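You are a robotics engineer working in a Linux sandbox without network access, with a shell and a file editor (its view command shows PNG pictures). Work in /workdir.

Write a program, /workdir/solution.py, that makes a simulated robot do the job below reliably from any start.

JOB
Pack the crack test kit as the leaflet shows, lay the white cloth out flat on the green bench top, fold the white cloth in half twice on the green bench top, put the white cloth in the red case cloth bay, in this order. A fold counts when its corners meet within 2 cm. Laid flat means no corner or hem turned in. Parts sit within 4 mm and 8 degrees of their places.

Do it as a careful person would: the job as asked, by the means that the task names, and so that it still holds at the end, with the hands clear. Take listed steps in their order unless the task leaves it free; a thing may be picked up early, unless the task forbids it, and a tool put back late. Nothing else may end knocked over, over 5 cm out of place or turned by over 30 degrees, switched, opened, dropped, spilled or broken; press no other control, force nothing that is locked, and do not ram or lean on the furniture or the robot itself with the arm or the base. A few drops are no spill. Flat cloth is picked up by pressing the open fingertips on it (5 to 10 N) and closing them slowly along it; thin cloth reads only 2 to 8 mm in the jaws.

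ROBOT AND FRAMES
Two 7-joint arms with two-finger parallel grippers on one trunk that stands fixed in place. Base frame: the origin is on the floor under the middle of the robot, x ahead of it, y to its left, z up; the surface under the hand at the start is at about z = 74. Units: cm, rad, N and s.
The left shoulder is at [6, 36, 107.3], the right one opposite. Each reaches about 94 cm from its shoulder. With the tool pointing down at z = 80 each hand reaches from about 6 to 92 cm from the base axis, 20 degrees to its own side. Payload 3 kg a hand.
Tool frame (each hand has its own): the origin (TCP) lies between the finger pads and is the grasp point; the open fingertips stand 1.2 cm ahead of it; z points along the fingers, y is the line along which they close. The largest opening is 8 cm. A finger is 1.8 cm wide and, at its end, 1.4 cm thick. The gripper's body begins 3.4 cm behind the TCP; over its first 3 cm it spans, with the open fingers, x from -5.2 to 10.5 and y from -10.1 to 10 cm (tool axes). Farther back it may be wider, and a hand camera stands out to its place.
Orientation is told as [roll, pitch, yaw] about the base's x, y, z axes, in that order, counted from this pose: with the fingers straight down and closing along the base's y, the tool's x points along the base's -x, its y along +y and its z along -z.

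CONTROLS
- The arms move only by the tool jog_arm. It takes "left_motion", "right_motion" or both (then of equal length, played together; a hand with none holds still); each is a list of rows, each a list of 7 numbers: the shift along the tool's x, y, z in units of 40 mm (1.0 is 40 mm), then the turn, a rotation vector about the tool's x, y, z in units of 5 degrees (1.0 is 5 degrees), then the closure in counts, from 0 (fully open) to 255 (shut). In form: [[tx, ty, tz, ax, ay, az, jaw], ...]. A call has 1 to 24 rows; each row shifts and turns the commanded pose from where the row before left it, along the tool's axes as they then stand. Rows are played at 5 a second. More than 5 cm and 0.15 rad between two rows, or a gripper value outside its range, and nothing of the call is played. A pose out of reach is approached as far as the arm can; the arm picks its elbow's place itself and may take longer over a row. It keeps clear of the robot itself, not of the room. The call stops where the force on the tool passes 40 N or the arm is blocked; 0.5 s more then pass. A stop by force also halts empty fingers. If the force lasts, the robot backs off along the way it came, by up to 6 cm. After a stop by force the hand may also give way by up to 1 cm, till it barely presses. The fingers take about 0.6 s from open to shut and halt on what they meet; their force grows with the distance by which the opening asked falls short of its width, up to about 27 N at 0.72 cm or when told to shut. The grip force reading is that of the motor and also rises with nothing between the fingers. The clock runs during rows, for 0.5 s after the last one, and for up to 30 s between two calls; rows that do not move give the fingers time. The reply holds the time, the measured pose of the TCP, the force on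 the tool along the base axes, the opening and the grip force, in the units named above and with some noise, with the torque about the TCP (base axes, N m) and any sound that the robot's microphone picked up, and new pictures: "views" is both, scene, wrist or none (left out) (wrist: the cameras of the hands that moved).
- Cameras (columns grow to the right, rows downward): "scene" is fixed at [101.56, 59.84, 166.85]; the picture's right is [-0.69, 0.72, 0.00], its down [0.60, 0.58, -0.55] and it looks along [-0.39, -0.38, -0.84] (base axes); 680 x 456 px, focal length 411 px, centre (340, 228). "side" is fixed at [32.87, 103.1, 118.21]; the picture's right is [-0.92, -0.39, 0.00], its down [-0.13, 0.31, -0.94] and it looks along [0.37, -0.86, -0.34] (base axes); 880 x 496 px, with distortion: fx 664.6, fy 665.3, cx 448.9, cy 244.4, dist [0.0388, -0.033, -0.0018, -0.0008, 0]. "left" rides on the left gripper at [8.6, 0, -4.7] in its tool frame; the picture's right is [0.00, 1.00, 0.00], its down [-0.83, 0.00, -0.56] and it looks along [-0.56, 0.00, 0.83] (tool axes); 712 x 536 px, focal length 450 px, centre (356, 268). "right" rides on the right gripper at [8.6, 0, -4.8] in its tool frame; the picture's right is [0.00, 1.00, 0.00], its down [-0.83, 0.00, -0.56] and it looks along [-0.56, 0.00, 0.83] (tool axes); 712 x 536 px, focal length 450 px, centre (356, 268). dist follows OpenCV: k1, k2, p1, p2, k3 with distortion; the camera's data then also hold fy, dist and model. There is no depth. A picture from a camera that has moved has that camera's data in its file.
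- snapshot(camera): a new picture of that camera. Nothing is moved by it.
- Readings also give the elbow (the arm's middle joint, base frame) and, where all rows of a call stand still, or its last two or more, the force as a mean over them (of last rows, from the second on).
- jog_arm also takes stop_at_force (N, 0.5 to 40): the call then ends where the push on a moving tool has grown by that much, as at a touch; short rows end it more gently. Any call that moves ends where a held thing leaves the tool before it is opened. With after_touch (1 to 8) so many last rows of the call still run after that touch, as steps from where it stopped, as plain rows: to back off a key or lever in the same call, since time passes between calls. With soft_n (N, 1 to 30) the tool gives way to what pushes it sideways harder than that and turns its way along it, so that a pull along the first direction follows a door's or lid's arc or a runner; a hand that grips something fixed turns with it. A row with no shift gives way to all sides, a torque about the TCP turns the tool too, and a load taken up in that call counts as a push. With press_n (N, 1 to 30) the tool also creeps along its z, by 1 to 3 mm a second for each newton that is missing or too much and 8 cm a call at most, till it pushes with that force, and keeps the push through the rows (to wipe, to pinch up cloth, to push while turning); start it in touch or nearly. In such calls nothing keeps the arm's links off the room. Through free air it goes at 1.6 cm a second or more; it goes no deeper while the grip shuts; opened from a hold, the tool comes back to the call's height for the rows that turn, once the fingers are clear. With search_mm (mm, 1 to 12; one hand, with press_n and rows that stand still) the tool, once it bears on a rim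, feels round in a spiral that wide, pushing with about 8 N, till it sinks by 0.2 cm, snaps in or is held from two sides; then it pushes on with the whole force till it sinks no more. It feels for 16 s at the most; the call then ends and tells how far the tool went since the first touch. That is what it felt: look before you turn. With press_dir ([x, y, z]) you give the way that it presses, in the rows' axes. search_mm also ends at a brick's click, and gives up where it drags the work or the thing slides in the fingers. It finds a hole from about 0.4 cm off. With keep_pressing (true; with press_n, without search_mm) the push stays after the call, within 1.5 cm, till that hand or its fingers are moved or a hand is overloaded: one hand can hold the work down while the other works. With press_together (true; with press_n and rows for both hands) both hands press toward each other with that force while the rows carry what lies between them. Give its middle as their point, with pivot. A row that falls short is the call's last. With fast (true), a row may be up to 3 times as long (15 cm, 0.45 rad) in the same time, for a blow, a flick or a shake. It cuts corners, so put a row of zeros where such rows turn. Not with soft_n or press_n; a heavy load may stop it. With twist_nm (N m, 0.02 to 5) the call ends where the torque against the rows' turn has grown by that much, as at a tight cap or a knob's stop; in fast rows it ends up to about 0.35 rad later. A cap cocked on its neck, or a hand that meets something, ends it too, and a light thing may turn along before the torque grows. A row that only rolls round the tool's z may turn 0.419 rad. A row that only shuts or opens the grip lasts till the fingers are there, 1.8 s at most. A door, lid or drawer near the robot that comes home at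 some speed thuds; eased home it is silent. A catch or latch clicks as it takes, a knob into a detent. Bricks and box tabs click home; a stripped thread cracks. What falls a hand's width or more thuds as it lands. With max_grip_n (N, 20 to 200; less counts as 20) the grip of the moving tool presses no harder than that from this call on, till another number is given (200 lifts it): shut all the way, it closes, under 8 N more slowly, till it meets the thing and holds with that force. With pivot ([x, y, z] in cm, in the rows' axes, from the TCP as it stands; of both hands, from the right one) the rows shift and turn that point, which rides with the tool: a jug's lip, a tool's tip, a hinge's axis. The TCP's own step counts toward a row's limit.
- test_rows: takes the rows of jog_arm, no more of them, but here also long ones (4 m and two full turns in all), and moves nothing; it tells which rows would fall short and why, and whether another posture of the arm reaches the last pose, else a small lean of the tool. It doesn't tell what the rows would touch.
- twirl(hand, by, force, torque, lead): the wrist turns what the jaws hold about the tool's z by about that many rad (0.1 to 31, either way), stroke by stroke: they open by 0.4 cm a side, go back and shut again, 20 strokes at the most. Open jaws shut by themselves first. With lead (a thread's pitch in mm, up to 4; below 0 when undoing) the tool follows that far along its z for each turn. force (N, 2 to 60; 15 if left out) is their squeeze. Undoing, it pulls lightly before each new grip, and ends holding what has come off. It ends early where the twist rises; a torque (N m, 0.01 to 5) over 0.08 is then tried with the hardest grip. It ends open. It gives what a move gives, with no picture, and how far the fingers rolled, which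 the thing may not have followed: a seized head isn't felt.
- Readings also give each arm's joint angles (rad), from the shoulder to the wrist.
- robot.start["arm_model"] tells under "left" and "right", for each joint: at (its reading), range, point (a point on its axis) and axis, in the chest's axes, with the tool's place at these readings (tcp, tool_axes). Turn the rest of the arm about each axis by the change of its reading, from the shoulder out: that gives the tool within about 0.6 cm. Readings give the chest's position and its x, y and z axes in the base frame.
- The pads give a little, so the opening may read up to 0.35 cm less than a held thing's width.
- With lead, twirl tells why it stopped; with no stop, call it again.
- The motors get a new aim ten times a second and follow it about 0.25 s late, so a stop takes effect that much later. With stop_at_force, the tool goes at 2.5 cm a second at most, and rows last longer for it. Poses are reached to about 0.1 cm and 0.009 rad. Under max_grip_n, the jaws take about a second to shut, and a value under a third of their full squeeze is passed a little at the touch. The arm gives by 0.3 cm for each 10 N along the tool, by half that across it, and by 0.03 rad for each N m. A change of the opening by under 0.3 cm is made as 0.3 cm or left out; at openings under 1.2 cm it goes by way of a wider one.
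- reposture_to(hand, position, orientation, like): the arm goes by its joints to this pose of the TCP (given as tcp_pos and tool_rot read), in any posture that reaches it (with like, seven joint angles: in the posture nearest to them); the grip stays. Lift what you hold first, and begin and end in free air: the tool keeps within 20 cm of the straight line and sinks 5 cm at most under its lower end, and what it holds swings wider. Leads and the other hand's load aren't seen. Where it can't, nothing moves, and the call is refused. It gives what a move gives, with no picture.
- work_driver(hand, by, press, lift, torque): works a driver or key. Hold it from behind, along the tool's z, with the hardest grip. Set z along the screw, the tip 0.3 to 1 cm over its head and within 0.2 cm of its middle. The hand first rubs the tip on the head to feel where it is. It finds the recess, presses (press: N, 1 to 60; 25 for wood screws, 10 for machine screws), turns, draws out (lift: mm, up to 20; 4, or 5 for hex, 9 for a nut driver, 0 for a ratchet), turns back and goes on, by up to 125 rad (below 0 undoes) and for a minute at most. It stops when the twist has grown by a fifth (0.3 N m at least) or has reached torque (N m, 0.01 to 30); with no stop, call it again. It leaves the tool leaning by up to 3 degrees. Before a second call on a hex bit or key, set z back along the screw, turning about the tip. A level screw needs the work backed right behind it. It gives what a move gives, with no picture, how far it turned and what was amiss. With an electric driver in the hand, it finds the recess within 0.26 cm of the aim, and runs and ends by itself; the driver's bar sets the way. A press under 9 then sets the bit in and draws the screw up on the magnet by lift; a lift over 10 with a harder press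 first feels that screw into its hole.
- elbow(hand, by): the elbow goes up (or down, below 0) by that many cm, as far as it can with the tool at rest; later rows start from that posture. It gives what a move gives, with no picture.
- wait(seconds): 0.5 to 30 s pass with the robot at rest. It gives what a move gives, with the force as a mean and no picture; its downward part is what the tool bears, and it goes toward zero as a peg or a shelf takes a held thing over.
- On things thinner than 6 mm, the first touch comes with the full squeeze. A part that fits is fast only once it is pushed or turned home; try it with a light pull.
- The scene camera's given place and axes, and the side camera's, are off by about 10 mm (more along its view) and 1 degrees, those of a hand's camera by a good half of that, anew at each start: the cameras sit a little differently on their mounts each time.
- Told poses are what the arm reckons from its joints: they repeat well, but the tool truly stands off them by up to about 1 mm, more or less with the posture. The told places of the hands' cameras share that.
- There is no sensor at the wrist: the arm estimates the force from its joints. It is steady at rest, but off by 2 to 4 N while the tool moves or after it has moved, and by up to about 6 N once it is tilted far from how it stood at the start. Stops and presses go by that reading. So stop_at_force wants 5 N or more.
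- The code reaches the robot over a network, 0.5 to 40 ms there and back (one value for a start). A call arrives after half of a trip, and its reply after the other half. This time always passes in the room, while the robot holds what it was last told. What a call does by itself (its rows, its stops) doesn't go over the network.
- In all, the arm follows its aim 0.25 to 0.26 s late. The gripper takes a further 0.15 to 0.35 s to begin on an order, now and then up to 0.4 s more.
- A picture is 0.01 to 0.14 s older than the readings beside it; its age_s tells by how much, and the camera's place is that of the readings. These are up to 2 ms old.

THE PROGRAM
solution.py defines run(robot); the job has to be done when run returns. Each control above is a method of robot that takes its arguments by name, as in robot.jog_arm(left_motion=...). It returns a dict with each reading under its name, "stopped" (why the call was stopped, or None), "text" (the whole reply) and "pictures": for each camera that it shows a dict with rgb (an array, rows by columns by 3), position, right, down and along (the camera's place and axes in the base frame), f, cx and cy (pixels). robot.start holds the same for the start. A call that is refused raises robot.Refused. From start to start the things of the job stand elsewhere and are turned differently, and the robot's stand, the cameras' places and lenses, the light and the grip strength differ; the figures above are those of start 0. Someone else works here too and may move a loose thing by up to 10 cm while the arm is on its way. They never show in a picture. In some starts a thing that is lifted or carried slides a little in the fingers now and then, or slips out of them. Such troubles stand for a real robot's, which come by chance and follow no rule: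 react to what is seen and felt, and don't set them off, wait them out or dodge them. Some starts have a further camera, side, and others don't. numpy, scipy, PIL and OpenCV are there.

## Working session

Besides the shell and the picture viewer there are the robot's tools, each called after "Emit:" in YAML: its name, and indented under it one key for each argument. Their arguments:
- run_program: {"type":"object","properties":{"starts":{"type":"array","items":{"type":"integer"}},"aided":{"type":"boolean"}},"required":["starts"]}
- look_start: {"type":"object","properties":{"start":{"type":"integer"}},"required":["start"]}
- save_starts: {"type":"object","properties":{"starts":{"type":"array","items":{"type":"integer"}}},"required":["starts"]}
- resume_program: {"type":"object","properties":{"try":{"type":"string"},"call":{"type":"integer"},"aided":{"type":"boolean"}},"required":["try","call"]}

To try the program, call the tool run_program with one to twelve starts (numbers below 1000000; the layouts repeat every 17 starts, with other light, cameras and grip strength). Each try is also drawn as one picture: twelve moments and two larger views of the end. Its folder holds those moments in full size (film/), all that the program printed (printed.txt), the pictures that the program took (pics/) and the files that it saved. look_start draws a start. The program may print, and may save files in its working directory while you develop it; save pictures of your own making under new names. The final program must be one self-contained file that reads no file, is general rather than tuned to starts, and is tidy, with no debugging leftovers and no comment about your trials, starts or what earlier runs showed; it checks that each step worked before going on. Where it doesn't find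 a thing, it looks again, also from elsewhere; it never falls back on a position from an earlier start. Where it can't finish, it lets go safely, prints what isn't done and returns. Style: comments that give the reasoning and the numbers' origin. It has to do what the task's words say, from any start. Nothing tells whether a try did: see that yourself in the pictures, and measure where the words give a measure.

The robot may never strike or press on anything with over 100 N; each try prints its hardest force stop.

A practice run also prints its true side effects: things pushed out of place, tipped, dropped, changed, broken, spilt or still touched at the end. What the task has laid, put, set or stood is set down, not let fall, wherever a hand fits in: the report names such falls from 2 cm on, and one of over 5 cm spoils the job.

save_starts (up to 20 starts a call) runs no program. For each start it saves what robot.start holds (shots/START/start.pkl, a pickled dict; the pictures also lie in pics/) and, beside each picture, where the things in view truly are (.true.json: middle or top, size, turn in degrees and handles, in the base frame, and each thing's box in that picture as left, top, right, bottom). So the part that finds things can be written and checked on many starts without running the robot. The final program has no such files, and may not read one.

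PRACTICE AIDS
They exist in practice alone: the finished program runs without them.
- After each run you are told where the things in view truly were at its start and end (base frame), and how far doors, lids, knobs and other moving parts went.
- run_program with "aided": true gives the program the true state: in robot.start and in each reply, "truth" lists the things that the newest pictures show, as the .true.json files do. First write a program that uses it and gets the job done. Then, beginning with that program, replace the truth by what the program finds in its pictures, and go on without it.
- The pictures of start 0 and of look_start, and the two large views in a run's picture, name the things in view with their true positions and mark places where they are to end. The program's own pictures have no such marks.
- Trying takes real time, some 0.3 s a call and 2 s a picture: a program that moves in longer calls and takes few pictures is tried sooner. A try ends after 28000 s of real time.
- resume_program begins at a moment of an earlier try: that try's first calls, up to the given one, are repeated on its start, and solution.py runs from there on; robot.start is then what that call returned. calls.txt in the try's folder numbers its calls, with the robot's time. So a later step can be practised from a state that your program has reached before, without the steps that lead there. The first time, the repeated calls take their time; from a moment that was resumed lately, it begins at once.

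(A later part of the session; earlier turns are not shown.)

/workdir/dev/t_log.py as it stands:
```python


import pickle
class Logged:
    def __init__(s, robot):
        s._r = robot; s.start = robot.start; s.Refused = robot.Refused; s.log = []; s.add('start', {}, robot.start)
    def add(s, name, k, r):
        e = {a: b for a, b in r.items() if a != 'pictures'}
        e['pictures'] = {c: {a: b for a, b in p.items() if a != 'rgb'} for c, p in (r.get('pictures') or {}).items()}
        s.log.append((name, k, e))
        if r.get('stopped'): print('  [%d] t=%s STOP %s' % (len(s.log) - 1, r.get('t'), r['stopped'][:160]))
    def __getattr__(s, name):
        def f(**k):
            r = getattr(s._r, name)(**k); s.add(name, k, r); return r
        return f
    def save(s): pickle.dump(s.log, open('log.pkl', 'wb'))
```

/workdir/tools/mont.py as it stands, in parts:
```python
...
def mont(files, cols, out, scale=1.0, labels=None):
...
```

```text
  [141] t=169.5 STOP stopped in row 5 (left hand): the force on the tool changed by as much as was asked; the commanded pose now lies on the row's line, as far along as the tool got
   left 1.74
  [143] t=176.2 STOP stopped in row 2 (left hand): it sank and bears again, or is held from two sides; the commanded pose is now the measured one
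   search 0.31999999999999584 .0], [0.0, 1.0, 0.0], [0.0, 0.0, 1.0]]
stops so far: 1, the hardest at 40 N
stopped in row 2 (left hand): it sank and bears again, or is held from two sides; the commanded pose is now the measured one
   put [0.03 0.12 0.  ]
brass block brush t 181.6 cost 0.50 [35.8  2.9 77.6] yaw -0.75 0.00 tilt 0.00
   lifted [35.8  2.9 76. ] 2.53
   carry foot z 80.5
   hover 0 [ 0.03 -0.01 -0.03] 2.53
  [160] t=195.6 STOP stopped in row 11 (left hand): the force on the tool changed by as much as was asked; the commanded pose now lies on the row's line, as far along as the tool go
   left -0.01
   put [0.02 0.02 0.  ]

start 28: the program ran to its end; ended at 132 s after 108 calls; force stops 0; side effects: none; picture: runs/012_start28/film.png
truly, at the start (base frame, cm): blue cleaner can middle [53.0, -1.3, 81.5], turned 112.0 degrees; red dye can middle [74.9, -15.7, 81.5], turned 174.0 degrees; white developer can middle [67.5, -6.1, 81.5], turned 19.0 degrees; inspection torch middle [44.6, -13.0, 79.6], turned 113.0 degrees; stand magnifier middle [54.1, -12.1, 76.3], turned 167.0 degrees; brass block brush middle [75.2, -3.6, 76.0], turned 17.0 degrees; white cloth middle [65.3, -37.2, 74.6], its own corners [[54.1, -34.5, 74.2], [44.9, -49.4, 74.2], [77.9, -43.1, 74.1], [86.2, -23.5, 74.1]], 54% lying open; green bench top top [70.5, -10.0, 74.0], turned -90.0 degrees; red case cloth bay top [55.9, 23.8, 74.4], turned -90.0 degrees; red case middle [60.5, 20.0, 76.4], turned -90.0 degrees
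truly, at the end (base frame, cm): blue cleaner can middle [72.4, 30.4, 81.9], turned 112.0 degrees; red dye can middle [72.4, 21.0, 81.9], turned -152.0 degrees; white developer can middle [72.4, 11.4, 81.9], turned 19.0 degrees; inspection torch middle [64.7, 8.6, 80.0], turned 147.0 degrees; stand magnifier middle [58.5, 8.6, 76.7], turned 167.0 degrees; brass block brush middle [75.2, -3.6, 76.0], turned 17.0 degrees; white cloth middle [65.3, -37.2, 74.6], its own corners [[54.1, -34.5, 74.2], [44.9, -49.4, 74.2], [77.9, -43.1, 74.1], [86.2, -23.5, 74.1]], 54% lying open; green bench top top [70.5, -10.0, 74.0], turned -90.0 degrees; red case cloth bay top [55.9, 23.8, 74.4], turned -90.0 degrees; red case middle [60.5, 20.0, 76.4], turned -90.0 degrees
blue cleaner can t 19.2 cost 0.02 [53.  -1.3 87.3] yaw -0.70 -0.70 tilt 0.00
   lifted [53.  -1.2 76.1] 4.86
   carry foot z 80.5
   hover 2 [-0.01 -0.01 -0.  ] 4.86
  [31] t=37.9 STOP stopped in row 18 (left hand): the force on the tool changed by as much as was asked; the commanded pose now lies on the row's line, as far along as the tool go
   left -0.01
   put [0.03 0.   0.  ]
red dye can t 43.2 cost 1.47 [ 74.9 -15.7  87.3] yaw -0.30 0.30 tilt 0.45
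   lifted [ 74.9 -15.7  76. ] 4.8
   carry foot z 80.5
   hover 0 [-0.    0.02  0.04] 4.8
  [48] t=61.7 STOP stopped in row 18 (left hand): the force on the tool changed by as much as was asked; the commanded pose now lies on the row's line, as far along as the tool go
   left -0.01
   put [0.03 0.1  0.  ]
white developer can t 67.7 cost 0.06 [67.5 -6.1 87.3] yaw -0.70 -0.70 tilt 0.00
   lifted [67.5 -6.1 76. ] 4.83
   carry foot z 80.5
   hover 1 [-0.05  0.02 -0.  ] 4.83
  [66] t=84.2 STOP stopped in row 18 (left hand): the force on the tool changed by as much as was asked; the commanded pose now lies on the row's line, as far along as the tool go
   left -0.04
   put [0.03 0.   0.  ]
inspection torch t 89.1 cost 0.98 [ 44.6 -13.   83.7] yaw -0.90 -0.30 tilt 0.30
   lifted [ 44.6 -13.   76.1] 2.35
   carry foot z 80.5
   hover 1 [0.02 0.   0.02] 2.35
   left -0.04
   put [0.13 0.02 0.  ]
stand magnifier t 111.0 cost 1.14 [ 54.1 -12.1  77.7] yaw -0.90 -0.90 tilt 0.30
   lifted [ 54.1 -12.2  75.9] 2.93
   carry foot z 82.0
   hover 1 [ 0.01 -0.01  0.02] 2.93
  [102] t=127.3 STOP stopped in row 11 (left hand): the force on the tool changed by as much as was asked; the commanded pose now lies on the row's line, as far along as the tool go
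   left 0.07
   put [0.13 0.02 0.  ]
!! no plan brass block brush

start 30: the program ran to its end; ended at 162 s after 130 calls; force stops 0; side effects: none; picture: runs/012_start30/film.png
truly, at the start (base frame, cm): blue cleaner can middle [36.2, -4.9, 81.5], turned -161.0 degrees; red dye can middle [50.0, -5.0, 81.5], turned 68.0 degrees; white developer can middle [77.5, -0.8, 81.5], turned -74.0 degrees; inspection torch middle [65.8, -2.4, 79.6], turned -8.0 degrees; stand magnifier middle [69.4, -14.0, 76.3], turned -15.0 degrees; brass block brush middle [49.4, -16.4, 76.0], turned 116.0 degrees; white cloth middle [50.4, -37.6, 74.6], its own corners [[39.1, -35.7, 74.2], [31.2, -51.5, 74.1], [63.5, -42.4, 74.1], [70.1, -22.2, 74.1]], 54% lying open; green bench top top [60.5, -10.0, 74.0], turned -90.0 degrees; red case cloth bay top [45.9, 23.8, 74.4], turned -90.0 degrees; test kit leaflet middle [79.3, 27.2, 87.3], turned -89.0 degrees; red case middle [50.5, 20.0, 76.4], turned -90.0 degrees
truly, at the end (base frame, cm): blue cleaner can middle [62.4, 30.5, 81.9], turned -161.0 degrees; red dye can middle [62.4, 20.9, 81.9], turned 68.0 degrees; white developer can middle [62.4, 11.5, 81.9], turned -97.0 degrees; inspection torch middle [54.7, 8.6, 80.0], turned 3.0 degrees; stand magnifier middle [48.4, 8.7, 76.7], turned -15.0 degrees; brass block brush middle [39.5, 8.7, 76.5], turned 89.0 degrees; white cloth middle [50.4, -37.6, 74.6], its own corners [[39.1, -35.7, 74.2], [31.2, -51.5, 74.1], [63.5, -42.4, 74.1], [70.1, -22.2, 74.1]], 54% lying open; green bench top top [60.5, -10.0, 74.0], turned -90.0 degrees; red case cloth bay top [45.9, 23.8, 74.4], turned -90.0 degrees; red case middle [50.5, 20.0, 76.4], turned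 -90.0 degrees
blue cleaner can t 19.9 cost 0.02 [36.2 -4.9 87.3] yaw -0.90 -0.90 tilt 0.00
   lifted [36.2 -5.  76.1] 4.87
   carry foot z 80.5
   hover 3 [ 0.01  0.07 -0.  ] 4.87
  [32] t=39.7 STOP stopped in row 18 (left hand): the force on the tool changed by as much as was asked; the commanded pose now lies on the row's line, as far along as the tool go
   left -0.04
   put [0.03 0.1  0.  ]
red dye can t 45.1 cost 0.03 [50.  -5.  87.3] yaw -0.70 -0.70 tilt 0.00
   lifted [49.9 -5.  76. ] 4.87
   carry foot z 80.5
   hover 3 [-0.02  0.12  0.02] 4.87
  [52] t=63.6 STOP stopped in row 18 (left hand): the force on the tool changed by as much as was asked; the commanded pose now lies on the row's line, as far along as the tool go
   left -0.00
   put [0.03 0.   0.  ]
white developer can t 68.7 cost 1.31 [77.5 -0.8 87.3] yaw 0.70 0.30 tilt 0.30
   lifted [77.4 -0.9 76. ] 4.87
   carry foot z 86.5
   hover 2 [-0.02  0.11 -0.06] 4.87
  [71] t=89.3 STOP stopped in row 18 (left hand): the force on the tool changed by as much as was asked; the commanded pose now lies on the row's line, as far along as the tool go
   left 0.03
   put [0.03 0.1  0.  ]
inspection torch t 95.8 cost 0.76 [65.8 -2.4 83.7] yaw -0.50 -0.30 tilt 0.30
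   lifted [65.8 -2.4 76.1] 2.36
   carry foot z 80.5
   hover 2 [ 0.01  0.03 -0.02] 2.36
  [90] t=111.8 STOP stopped in row 11 (left hand): the force on the tool changed by as much as was asked; the commanded pose now lies on the row's line, as far along as the tool go
   left -0.02
   put [0.13 0.02 0.  ]
stand magnifier t 117.2 cost 1.21 [ 69.4 -14.   77.7] yaw -0.90 -0.90 tilt 0.30
   lifted [ 69.3 -14.   75.9] 2.94
   carry foot z 86.5
   hover 0 [-0.02 -0.01 -0.06] 2.94
  [107] t=133.9 STOP stopped in row 11 (left hand): the force on the tool changed by as much as was asked; the commanded pose now lies on the row's line, as far along as the tool go
   left 0.11
   put [0.03 0.12 0.  ]
brass block brush t 139.2 cost 0.80 [ 49.4 -16.4  77.6] yaw 0.45 0.00 tilt 0.00
   lifted [ 49.4 -16.4  76.1] 2.57
   carry foot z 80.5
   hover 2 [-0.06  0.08  0.01] 2.57
  [126] t=156.4 STOP stopped in row 11 (left hand): the force on the tool changed by as much as was asked; the commanded pose now lies on the row's line, as far along as the tool go
   left 0.14
   put [-0.08  0.12  0.1 ]

start 31: the program ran to its end; ended at 129 s after 95 calls; force stops 1, the hardest at 47 N; side effects: none; picture: runs/012_start31/film.png
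truly, at the start (base frame, cm): blue cleaner can middle [47.8, 9.8, 81.5], turned -33.0 degrees; red dye can middle [28.6, -4.8, 81.5], turned 111.0 degrees; white developer can middle [57.6, 8.9, 81.5], turned 161.0 degrees; inspection torch middle [46.4, -5.0, 79.6], turned -57.0 degrees; stand magnifier middle [31.2, 6.5, 76.3], turned 35.0 degrees; brass block brush middle [38.3, 2.7, 76.0], turned -9.0 degrees; white cloth middle [51.3, -22.9, 74.6], its own corners [[40.0, -21.6, 74.2], [32.4, -37.3, 74.1], [64.5, -27.2, 74.1], [70.5, -6.8, 74.1]], 54% lying open; green bench top top [55.5, 5.0, 74.0], turned -90.0 degrees; red case cloth bay top [40.9, 38.8, 74.4], turned -90.0 degrees; test kit leaflet middle [74.3, 44.5, 87.3], turned -91.0 degrees; red case middle [45.5, 35.0, 76.4], turned -90.0 degrees
truly, at the end (base frame, cm): blue cleaner can middle [57.4, 45.4, 81.9], turned -33.0 degrees; red dye can middle [57.4, 36.0, 81.9], turned 111.0 degrees; white developer can middle [46.8, 29.0, 78.8], turned 57.0 degrees; inspection torch middle [49.6, 23.6, 80.0], turned -57.0 degrees; stand magnifier middle [31.2, 6.5, 76.3], turned 35.0 degrees; brass block brush middle [38.3, 2.7, 76.0], turned -9.0 degrees; white cloth middle [51.3, -22.9, 74.6], its own corners [[40.0, -21.6, 74.2], [32.4, -37.3, 74.1], [64.5, -27.2, 74.1], [70.5, -6.8, 74.1]], 54% lying open; green bench top top [55.5, 5.0, 74.0], turned -90.0 degrees; red case cloth bay top [40.9, 38.8, 74.4], turned -90.0 degrees; red case middle [45.5, 35.0, 76.4], turned -90.0 degrees
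blue cleaner can t 21.8 cost 0.04 [47.8  9.8 87.3] yaw -0.50 -0.50 tilt 0.00
   lifted [47.8  9.8 76. ] 4.87
   carry foot z 80.5
   hover 0 [-0.03 -0.01 -0.03] 4.87
  [29] t=39.8 STOP stopped in row 18 (left hand): the force on the tool changed by as much as was asked; the commanded pose now lies on the row's line, as far along as the tool go
   left 0.02
   put [0.03 0.   0.  ]
red dye can t 45.5 cost 0.02 [28.6 -4.8 87.3] yaw -1.10 -1.10 tilt 0.00
   lifted [28.6 -4.8 76. ] 4.84
   carry foot z 80.5
   hover 1 [ 0.08 -0.02 -0.02] 4.84
  [47] t=64.5 STOP stopped in row 18 (left hand): the force on the tool changed by as much as was asked; the commanded pose now lies on the row's line, as far along as the tool go
   left 0.02
   put [0.03 0.1  0.  ]
white developer can t 69.7 cost 0.13 [57.6  8.9 87.3] yaw -0.70 -0.70 tilt 0.00
   lifted [57.5  8.9 74. ] 4.84
   carry foot z 80.5
  [62] t=81.2 STOP stopped in row 2 (left hand): the force on the tool passed its limit at 47 N (the readings are from after the stop); the commanded pose is now the measured one
   hover 3 [ 1.38 -1.76 -0.92] 4.87
  [68] t=85.6 STOP stopped in row 4 (left hand): the force on the tool changed by as much as was asked; the commanded pose now lies on the row's line, as far along as the tool got
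   left 5.19
   search 4.969999999999995  tool went since the first touch: [-0.2, -0.34, -0.19]
chest position: [-0.02, -0.01, 107.3]
chest axes: [[1.0, 0.0, 0.0001], [0.0, 1.0, 0.0], [-0.0001, 0.0, 1.0]]
stops so far: 1, the hardest at 47 N
   put [-10.77   2.3   -3.2 ]
inspection torch t 108.0 cost 0.18 [46.4 -5.  83.7] yaw -1.10 -1.10 tilt 0.00
   lifted [46.5 -5.  76. ] 2.36
   carry foot z 80.5
   hover 2 [ 0.   -0.   -0.04] 2.36
  [89] t=124.0 STOP stopped in row 11 (left hand): the force on the tool changed by as much as was asked; the commanded pose now lies on the row's line, as far along as the tool go
   left 0.10
   put [0.03 0.02 0.  ]
!! no plan stand magnifier
```

```bash
df -h /workdir | tail -1
```

```text
/dev/vda        252G  2.0G   80G   3% /
```

```bash
cd /workdir
cat > dev/logs.py <<'E'
import pickle,glob,cv2,numpy as np,os
def load(run):
    L=pickle.load(open(f'/workdir/runs/{run}/log.pkl','rb'))
    F=sorted(glob.glob(f'/workdir/runs/{run}/pics/*.png'),key=lambda f:int(os.path.basename(f).split('_')[0]))
    F0=[f for f in F if os.path.basename(f).startswith('000_')]; F=[f for f in F if f not in F0]
    for i,(n,k,e) in enumerate(L):
        for c,p in e['pictures'].items():
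            if i==0: p['file']=([f for f in F0 if f.endswith(f'_{c}.png')]+[None])[0]
            else:
                j=next(j for j,f in enumerate(F) if f.endswith(f'_{c}.png')); p['file']=F.pop(j)
    return L
def pic(p): return dict(p,rgb=cv2.imread(p['file'])[...,::-1].copy())
E
python3 - <<'E'
import sys; sys.path.insert(0,'dev')
from logs import *
for run,rng,names in(('012_start21',range(108,117),['brush']),('012_start27',range(56,84),['white dev','torch']),('012_start31',range(56,66),['white dev'])):
    L=load(run); print(run)
    for i in rng:
        n,k,e=L[i]
        if n=='snapshot': print(' ',i,os.path.basename(list(e['pictures'].values())[0]['file']),[(t['centre'],t.get('tilt')) for t in e['truth'] if any(m in t['name'] for m in names)])
        else: print(' ',i,e['t'],len(k['left_motion']),e['left_tcp_pos'],e['left_wrist_force'],e['left_width'],e['left_grip_force'],(e['stopped'] or '')[:75], [v for a,v in e.items() if 'sound' in a or 'heard' in a])
E
```

```text
012_start21
  108 127_left.png [([52.8, -4.5, 76.0], 0)]
  109 140.7 5 [52.74, -4.6, 77.69] [-0.8, 0.7, 0.3] 4.16 0.0  []
  110 130_left.png [([52.8, -4.5, 76.0], 0)]
  111 142.3 1 [52.71, -4.62, 77.69] [-1.2, -0.1, -0.5] 2.55 27.7  []
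  112 143.3 2 [52.66, -4.57, 79.6] [-1.0, 0.3, 0.0] 2.55 28.4  []
  113 133_left.png [([52.7, -4.5, 77.9], 0)]
  114 144.8 12 [50.77, 0.82, 84.1] [-1.4, -0.8, -0.5] 0.0 21.6 stopped in row 5 (left hand): the held thing left the tool; the commanded p []
  115 135_left.png [([49.6, -2.2, 75.3], 90)]
  116 146.3 1 [50.8, 0.81, 84.06] [-1.8, -0.5, 0.4] 8.0 0.0  []
012_start27
  56 067_left.png [([59.7, 1.7, 81.5], 0), ([45.9, 5.9, 79.6], 0)]
  57 73.8 5 [59.71, 1.48, 87.33] [-1.2, 0.0, -0.2] 6.45 0.0  []
  58 070_left.png [([59.7, 1.7, 81.5], 0), ([45.9, 5.9, 79.6], 0)]
  59 75.4 1 [59.72, 1.49, 87.35] [-0.8, 0.2, -0.3] 4.88 35.7  []
  60 77.2 2 [59.68, 1.51, 89.31] [-1.2, -0.7, 0.1] 4.83 36.4  []
  61 073_left.png [([59.5, 1.6, 81.6], 0), ([45.9, 5.9, 79.6], 0)]
  62 79.4 8 [62.43, 16.24, 93.47] [-4.3, 0.3, 9.4] 4.84 35.9  []
  63 80.5 2 [62.38, 16.31, 92.93] [-2.2, 1.3, 0.7] 4.84 35.8 stopped in row 2 (left hand): the force on the tool passed its limit at 40  []
  64 81.2 1 [62.47, 16.21, 92.97] [-2.6, 2.0, 2.8] 4.84 36.6  []
  65 078_left.png [([64.2, 14.6, 86.3], 23), ([45.9, 5.9, 79.6], 0)]
  66 82.3 23 [62.5, 16.16, 92.98] [-1.5, 1.8, 1.0] 4.84 35.7 stopped in row 3 (left hand): the force on the tool changed by as much as w []
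  67 080_left.png [([64.2, 14.5, 86.3], 22), ([45.9, 5.9, 79.6], 0)]
  68 99.3 2 [62.05, 16.21, 92.74] [-4.0, 0.2, 7.2] 4.84 36.5  []
  69 101.7 1 [62.03, 16.21, 92.74] [-1.1, 0.5, 0.3] 5.74 0.0  []
  70 102.8 3 [62.06, 16.36, 98.48] [-0.3, 0.7, -1.1] 5.74 0.0  []
  71 085_left.png [([60.2, 18.1, 80.6], 90), ([45.9, 5.9, 79.6], 0)]
  72 105.2 9 [54.8, -5.44, 107.16] [-2.5, 1.1, 0.0] 8.0 0.0  []
  73 088_left.png [([60.2, 18.1, 80.6], 90), ([45.9, 5.9, 79.6], 0)]
  74 089_scene.png [([60.2, 18.1, 80.6], 90), ([45.9, 5.9, 79.6], 0)]
  75 108.6 12 [46.0, 5.82, 89.65] [0.3, 0.1, 1.4] 8.0 0.1  []
  76 091_left.png [([60.2, 18.1, 80.6], 90), ([45.9, 5.9, 79.6], 0)]
  77 111.5 5 [45.98, 5.85, 83.61] [-0.4, 0.5, 0.0] 4.02 0.1  []
  78 094_left.png [([60.2, 18.1, 80.6], 90), ([45.9, 5.9, 79.6], 0)]
  79 112.7 1 [45.99, 5.85, 83.62] [-0.2, 0.5, 0.1] 2.35 35.7  []
  80 113.6 2 [45.97, 5.88, 85.6] [0.8, -0.4, 0.3] 2.26 35.7  []
  81 097_left.png [([60.2, 18.1, 80.6], 90), ([45.9, 5.9, 79.7], 1)]
  82 115.6 7 [54.63, 13.58, 87.74] [0.3, -0.2, 1.0] 0.0 26.8 stopped in row 7 (left hand): the held thing left the tool; the commanded p []
  83 099_left.png [([60.2, 18.1, 80.6], 90), ([55.5, 12.1, 79.3], 109)]
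012_start31
  56 75.2 5 [57.51, 8.89, 87.35] [2.3, 0.0, -0.9] 6.45 0.1  []
  57 069_left.png [([57.6, 8.9, 81.5], 0)]
  58 76.9 1 [57.52, 8.9, 87.36] [2.1, 0.5, -0.8] 4.87 24.2  []
  59 77.8 2 [57.48, 8.9, 89.43] [2.2, -1.4, 0.5] 4.84 23.7  []
  60 072_left.png [([57.5, 8.9, 81.5], 0)]
  61 80.2 9 [57.33, 26.47, 93.68] [-4.3, -1.4, 14.8] 4.84 23.1  []
  62 81.2 2 [57.54, 26.62, 93.4] [1.6, 0.5, 0.0] 4.87 23.5 stopped in row 2 (left hand): the force on the tool passed its limit at 47  []
  63 82.0 1 [57.37, 26.37, 93.43] [0.6, 0.3, -2.6] 4.87 23.9  []
  64 82.7 1 [57.3, 26.33, 93.36] [0.5, -0.9, -2.9] 4.87 23.5  []
  65 83.4 1 [57.3, 26.33, 93.4] [0.3, -0.8, -2.7] 4.87 23.7  []
```

```bash
cd /workdir
python3 - <<'E'
import sys; sys.path.insert(0,'dev'); sys.path.insert(0,'tools')
from logs import *; from mont import mont
F=[]
for run in ('012_start17','012_start22','012_start26','012_start30'):
    L=load(run); P=[(i,p['file']) for i,(n,k,e) in enumerate(L) if i for c,p in e['pictures'].items() if c=='left']
    F+=[P[j][1] for j in (0,2,4,5,6)]
mont(F,5,'view/a.png',0.55)
L=load('012_start22'); P=[p['file'] for i,(n,k,e) in enumerate(L) if i for c,p in e['pictures'].items() if c=='left']
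print(len(P)); mont([P[j] for j in (8,9,10,11,12, 20,21,22,23,24, 26,27,28,29,30, 32,33,34,35,36, 39,40,41,42,43)],5,'view/b.png',0.55)
E
```

```text
45
```

View /workdir/view/a.png

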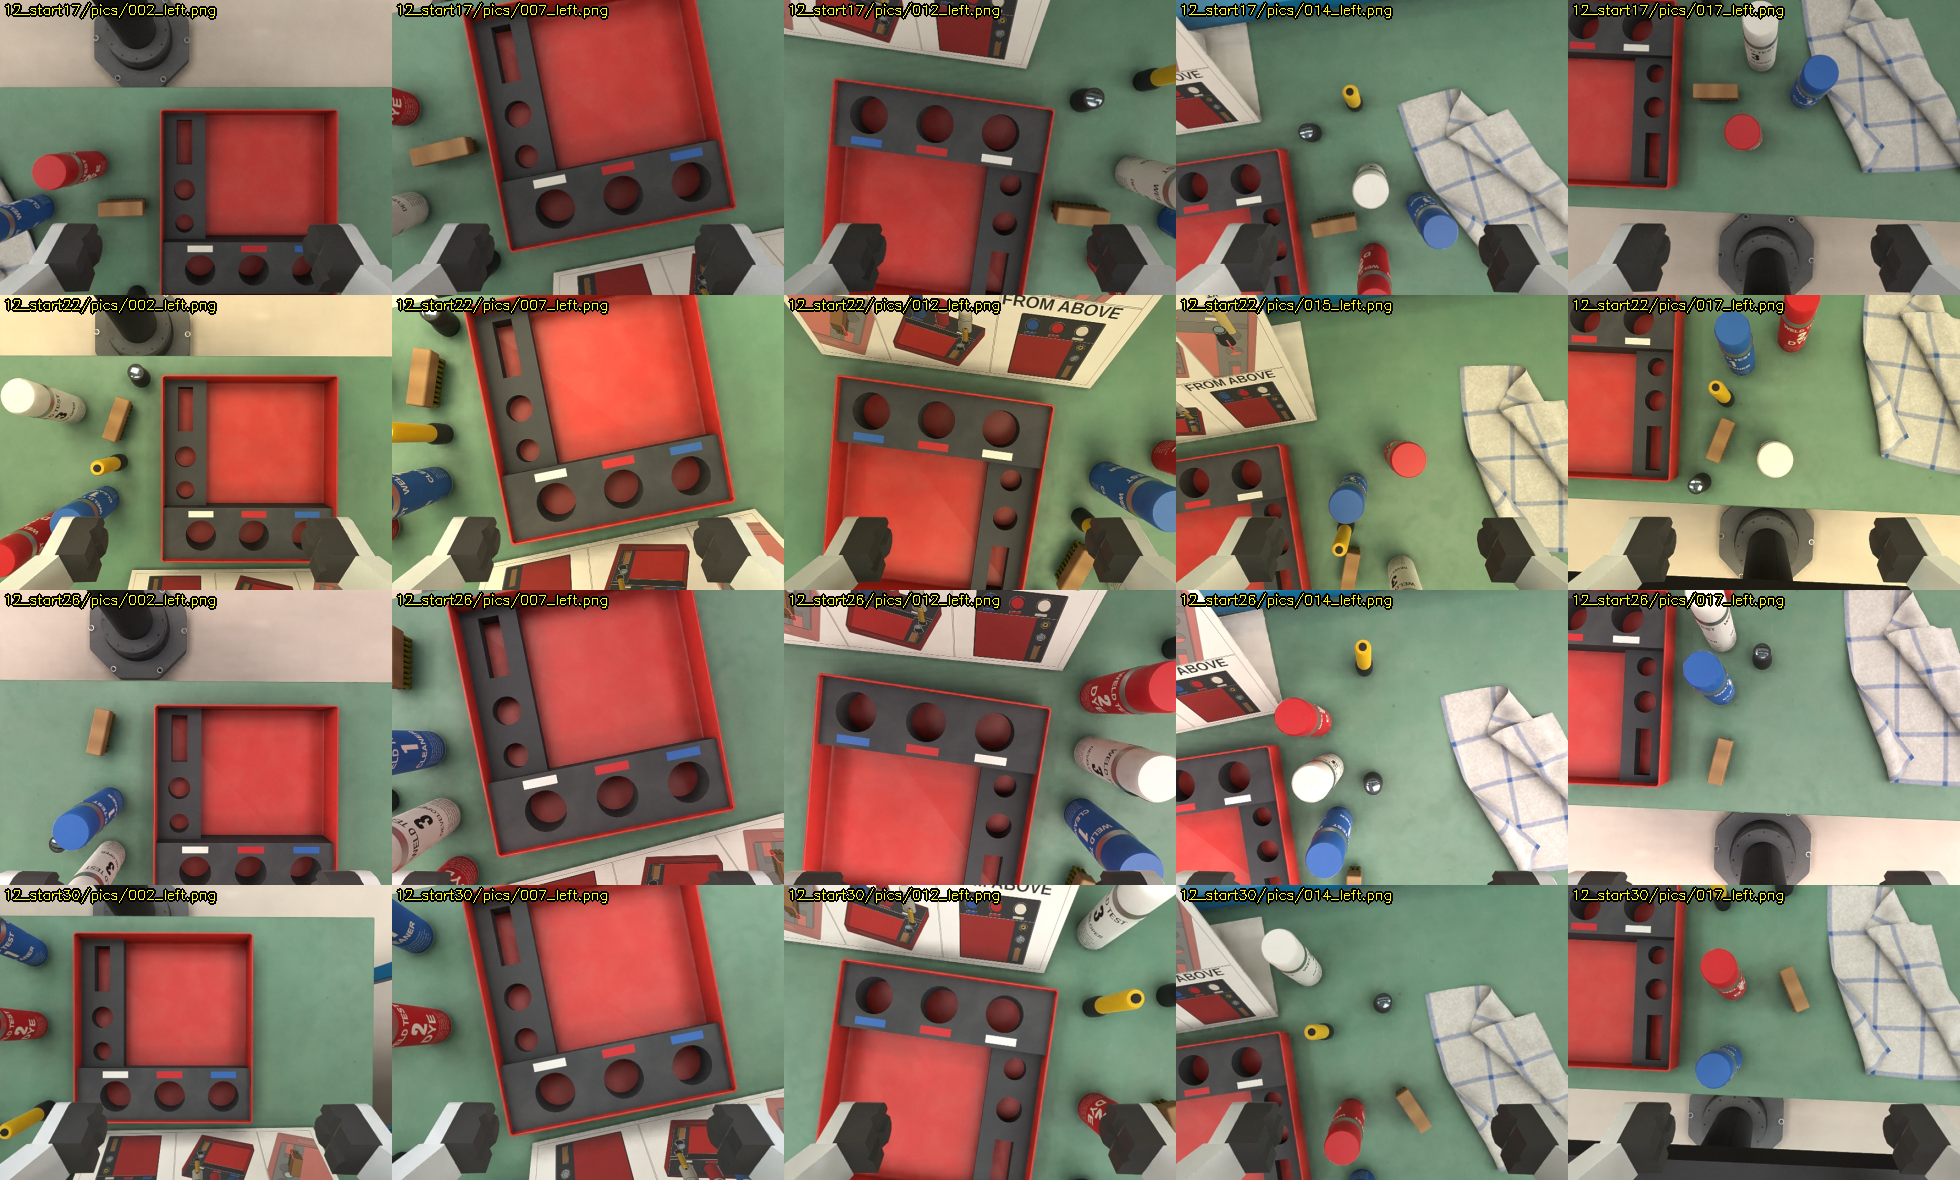

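View /workdir/view/b.png

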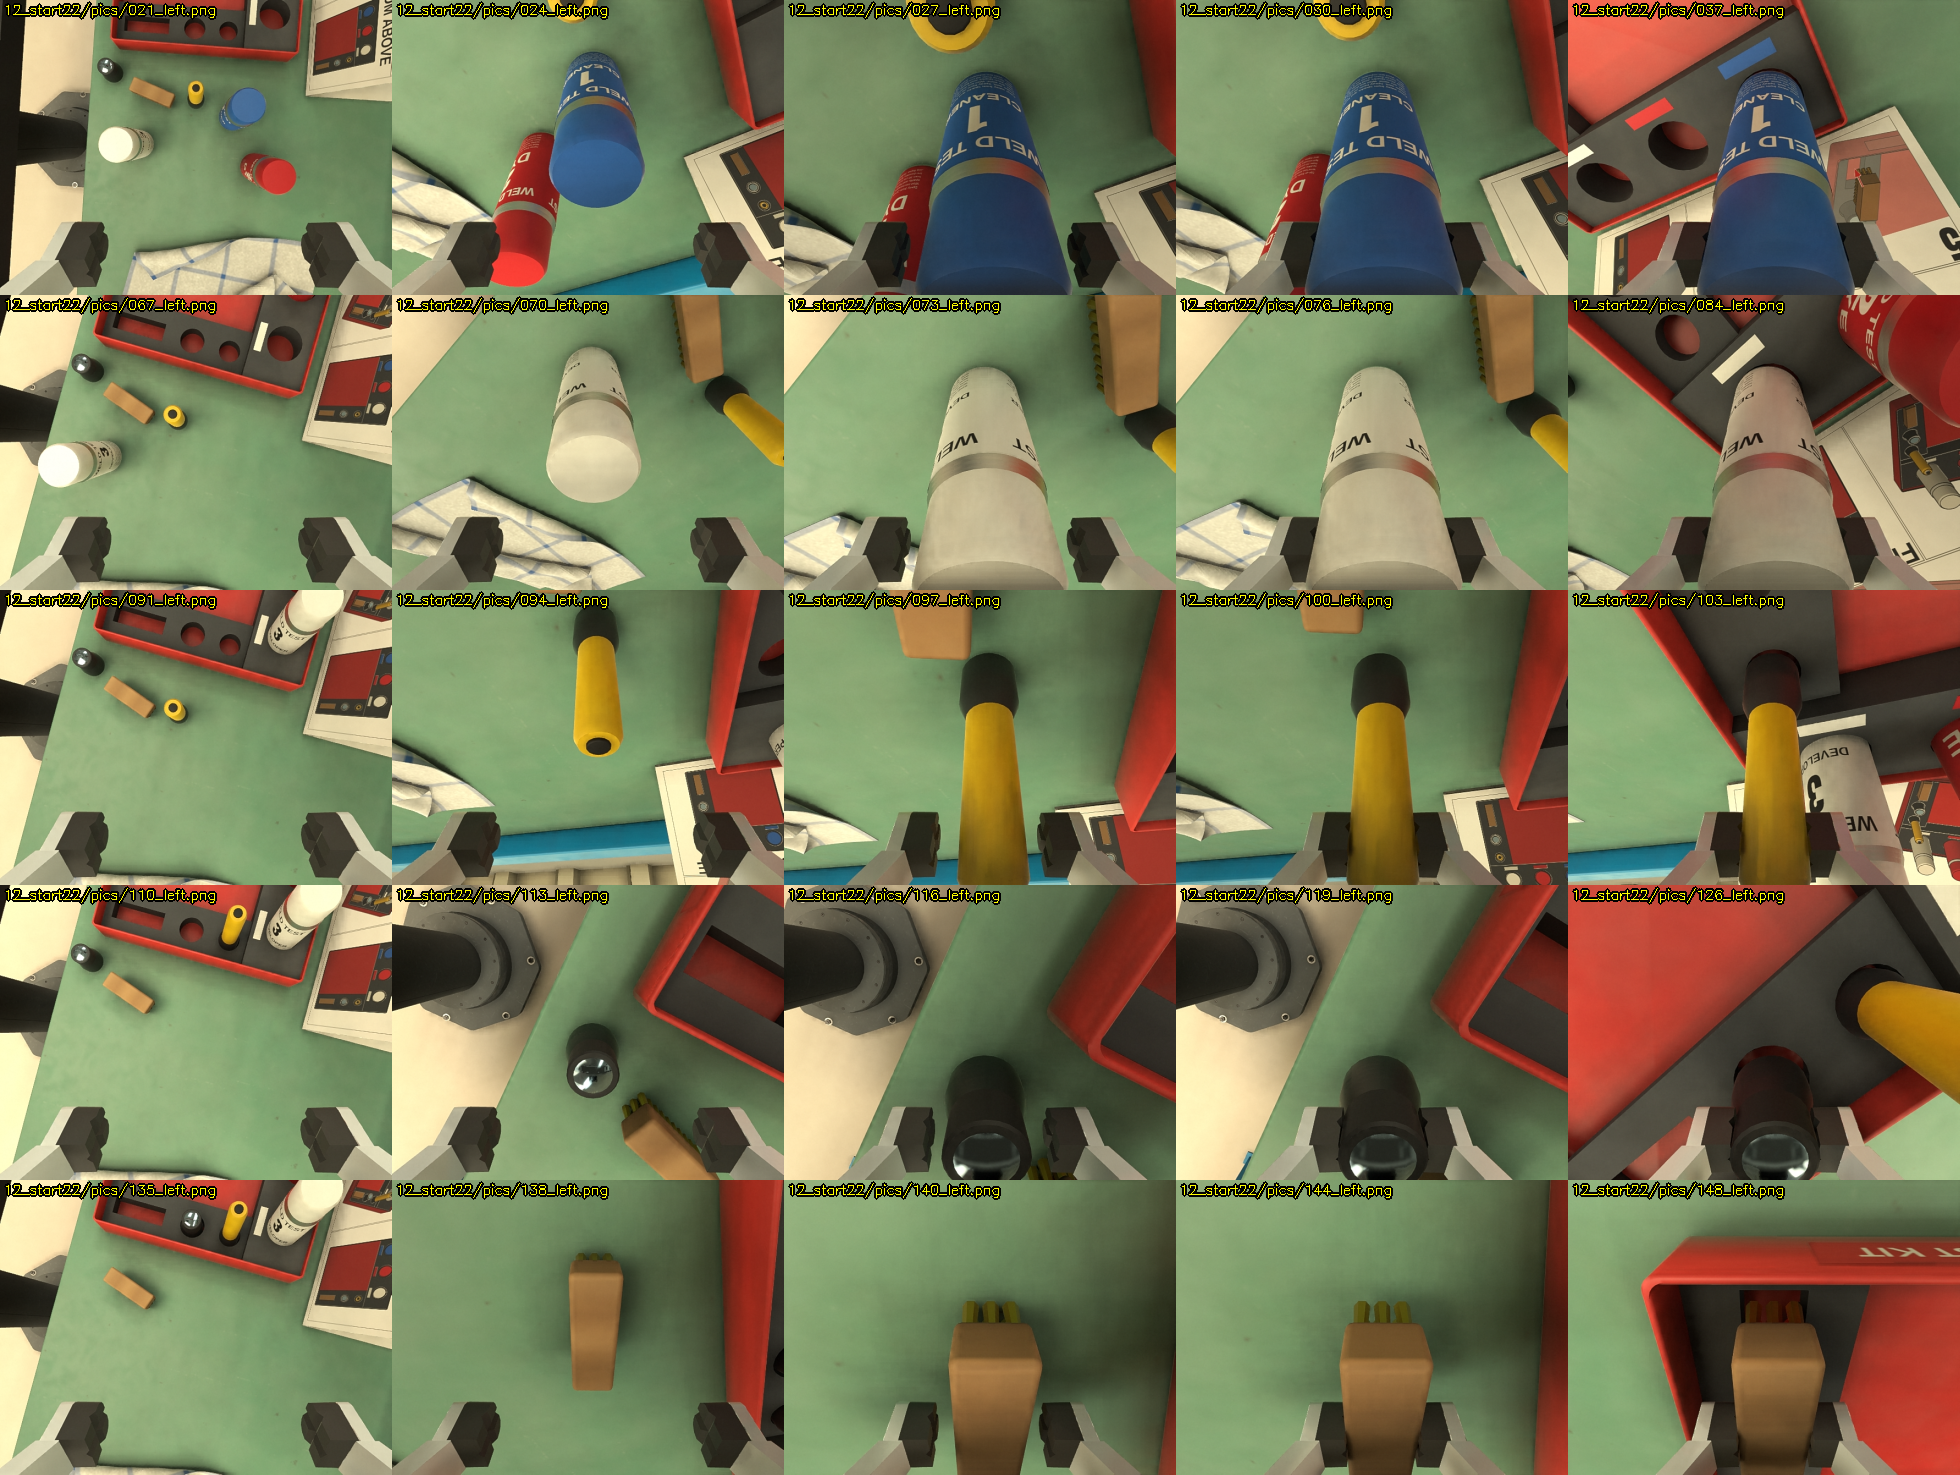

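```bash
cd /workdir && python3 - <<'E'
import sys; sys.path.insert(0,'dev')
from logs import *
import pickle
for s in range(17):
    S=pickle.load(open(f'shots/{s}/start.pkl','rb'))
    print(s,[(c,p['rgb'].shape[:2],round(p['f'],1),p['cx'],p['cy'],'dist' in p) for c,p in S['pictures'].items() if c in('left','right')]) if s%4==0 else None
print({(p['rgb'].shape,round(p['f'],1),'dist' in p) for s in range(17) for c,p in pickle.load(open(f'shots/{s}/start.pkl','rb'))['pictures'].items() if c in('left','right')})
np.set_printoptions(precision=2,suppress=True,linewidth=200)
D={}
for run in sorted(os.listdir('runs')):
    if not run.startswith('012'): continue
    L=load(run); B=[]
    for n,k,e in L[1:]:
        if 'left' not in e['pictures']: continue
        p=pic(e['pictures']['left']); im=np.log(cv2.GaussianBlur(p['rgb'].astype('f4'),(0,0),1)+4)
        C=np.array([p['right'],p['down'],p['along']]).T
        g=(im[...,1]-im[...,0]>.08)&(im[...,1]-im[...,2]>-.02)&(im[...,1]-im[...,2]<.6)
        if g.mean()<.08: continue
        b=np.median(im[g],0); B.append([b[0]-b[1],b[2]-b[1],b[1]])
        T={t['name']:t for t in e['truth']}
        def add(name,P):
            Q=(np.array(P)-p['position'])@C
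            if Q[2]<3: return
            u,v=(p['f']*Q[:2]/Q[2]+[356,268]).astype(int)
            if 0<=u<712 and 0<=v<390: d=im[v,u]-b; D.setdefault(name,[]).append([d[0]-d[1],d[2]-d[1],d.mean()])
        for nm,dz in(('blue cleaner can',(6.5,-5)),('red dye can',(6.5,-5)),('white developer can',(6.5,-5)),('inspection torch',(2,-4.5)),('stand magnifier',(-1.3,)),('brass block brush',(1.2,-1.3))):
            if nm in T and T[nm].get('tilt',0)<3 and T[nm]['centre'][1]<T.get('red case',{'centre':[0,99]})['centre'][1]-16:
                for z in dz: add(nm+str(z),np.array(T[nm]['centre'])+[0,0,z])
        if 'red case' in T:
            c=np.array(T['red case']['centre'])
            add('bay',c+[-5,4,-2]); add('foam',c+[11,-4,1.6]); add('foam2',c+[-5.6,-11.4,0])
            for j,nm in((-1,'w'),(0,'r'),(1,'b')): add('tag'+nm,c+[8.03,.9+9.5*j,1.6])
        if 'white cloth' in T: c=np.array(T['white cloth']['own_corners']); add('cloth',c.mean(0)); add('cloth',c[3]*.8+c[1]*.2)
        ii=np.argwhere(g)[::4000]; d=im[ii[:,0],ii[:,1]]-b; D.setdefault('bench',[]).extend(np.c_[d[:,0]-d[:,1],d[:,2]-d[:,1],d.mean(1)])
    print(run,np.median(B,0),np.std(B,0))
for k,v in sorted(D.items()): print('%-26s'%k,len(v),*[np.percentile(np.array(v)[:,i],[10,25,50,75,90]) for i in range(3)])
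E
```

```text
0 [('right', (536, 712), 450.5, 356.0, 268.0, False), ('left', (536, 712), 450.5, 356.0, 268.0, False)]
4 [('right', (536, 712), 450.5, 356.0, 268.0, False), ('left', (536, 712), 450.5, 356.0, 268.0, False)]
8 [('right', (536, 712), 450.5, 356.0, 268.0, False), ('left', (536, 712), 450.5, 356.0, 268.0, False)]
12 [('right', (536, 712), 450.5, 356.0, 268.0, False), ('left', (536, 712), 450.5, 356.0, 268.0, False)]
16 [('right', (536, 712), 450.5, 356.0, 268.0, False), ('left', (536, 712), 450.5, 356.0, 268.0, False)]
{((536, 712, 3), 450.5, False)}
012_start17 [-0.24 -0.21  4.78] [0.02 0.01 0.1 ]
012_start18 [-0.16 -0.28  4.87] [0.01 0.01 0.1 ]
012_start20 [-0.25 -0.19  4.83] [0.02 0.01 0.11]
012_start21 [-0.24 -0.19  4.76] [0.02 0.01 0.07]
012_start22 [-0.21 -0.36  5.05] [0.01 0.01 0.12]
012_start24 [-0.25 -0.2   4.98] [0.02 0.01 0.1 ]
012_start25 [-0.2  -0.19  4.83] [0.01 0.   0.07]
012_start26 [-0.19 -0.18  5.02] [0.02 0.01 0.12]
012_start27 [-0.24 -0.19  5.02] [0.01 0.01 0.12]
012_start28 [-0.19 -0.23  4.75] [0.01 0.01 0.07]
012_start30 [-0.26 -0.2   4.93] [0.02 0.01 0.08]
012_start31 [-0.22 -0.16  4.9 ] [0.02 0.01 0.08]
bay                        64 [1.09 1.12 1.16 1.22 1.33] [0.09 0.1  0.11 0.12 0.13] [-0.31 -0.19 -0.07  0.    0.04]
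bench                      21314 [-0.03 -0.01  0.01  0.03  0.06] [-0.02 -0.01  0.    0.02  0.03] [-0.32 -0.12  0.    0.08  0.15]
blue cleaner can-5         96 [-0.36 -0.32 -0.21  0.06  0.23] [0.18 0.36 0.65 0.7  0.72] [-0.7  -0.59 -0.41 -0.19  0.  ]
blue cleaner can6.5        53 [-0.3  -0.24 -0.18 -0.1  -0.04] [0.58 0.61 0.65 0.68 0.72] [-0.32 -0.18 -0.05  0.09  0.15]
brass block brush-1.3      203 [0.46 0.49 0.51 0.53 0.54] [-0.28 -0.21 -0.18 -0.16 -0.15] [-0.76 -0.4  -0.05  0.07  0.1 ]
brass block brush1.2       172 [0.48 0.49 0.5  0.52 0.53] [-0.2  -0.19 -0.17 -0.16 -0.15] [-0.14 -0.03  0.05  0.1   0.14]
cloth                      96 [0.24 0.26 0.27 0.28 0.29] [0.12 0.12 0.14 0.15 0.19] [0.09 0.32 0.42 0.5  0.54]
foam                       219 [0.22 0.24 0.26 0.29 0.31] [0.14 0.16 0.18 0.19 0.19] [-0.91 -0.72 -0.44 -0.27  0.21]
foam2                      162 [0.23 0.24 0.25 0.26 0.28] [0.18 0.18 0.19 0.2  0.21] [-0.69 -0.55 -0.52 -0.43 -0.36]
inspection torch-4.5       185 [0.1  0.13 0.18 0.41 0.48] [-1.09 -0.37  0.07  0.1   0.13] [-1.34 -1.27 -1.11 -0.46 -0.17]
inspection torch2          133 [0.4  0.45 0.48 0.5  0.52] [-1.42 -1.36 -1.3  -1.08 -0.76] [-0.52 -0.45 -0.3  -0.15 -0.04]
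red dye can-5              122 [0.32 1.18 1.53 1.68 1.74] [0.09 0.13 0.21 0.23 0.25] [-0.98 -0.84 -0.71 -0.24  0.07]
red dye can6.5             62 [1.04 1.29 1.46 1.56 1.61] [0.19 0.21 0.23 0.24 0.25] [-0.49 -0.39 -0.28 -0.1   0.13]
stand magnifier-1.3        215 [0.11 0.15 0.2  0.24 0.31] [0.06 0.08 0.11 0.16 0.22] [-1.44 -1.31 -1.12 -0.58 -0.14]
tagb                       64 [-0.22 -0.2  -0.18 -0.05  0.22] [0.2  0.56 0.65 0.66 0.68] [-0.35 -0.19 -0.08 -0.01  0.05]
tagr                       104 [0.31 0.85 1.28 1.34 1.41] [0.18 0.2  0.21 0.22 0.23] [-0.63 -0.33 -0.21 -0.08  0.05]
tagw                       226 [0.22 0.24 0.26 0.27 0.28] [0.12 0.13 0.14 0.16 0.18] [-0.8  -0.33  0.43  0.64  0.75]
white developer can-5      163 [0.23 0.25 0.28 0.31 0.36] [0.07 0.08 0.11 0.12 0.13] [-0.34 -0.    0.18  0.31  0.44]
white developer can6.5     82 [0.22 0.25 0.27 0.28 0.28] [0.12 0.12 0.13 0.14 0.17] [0.52 0.58 0.66 0.69 0.74]
```

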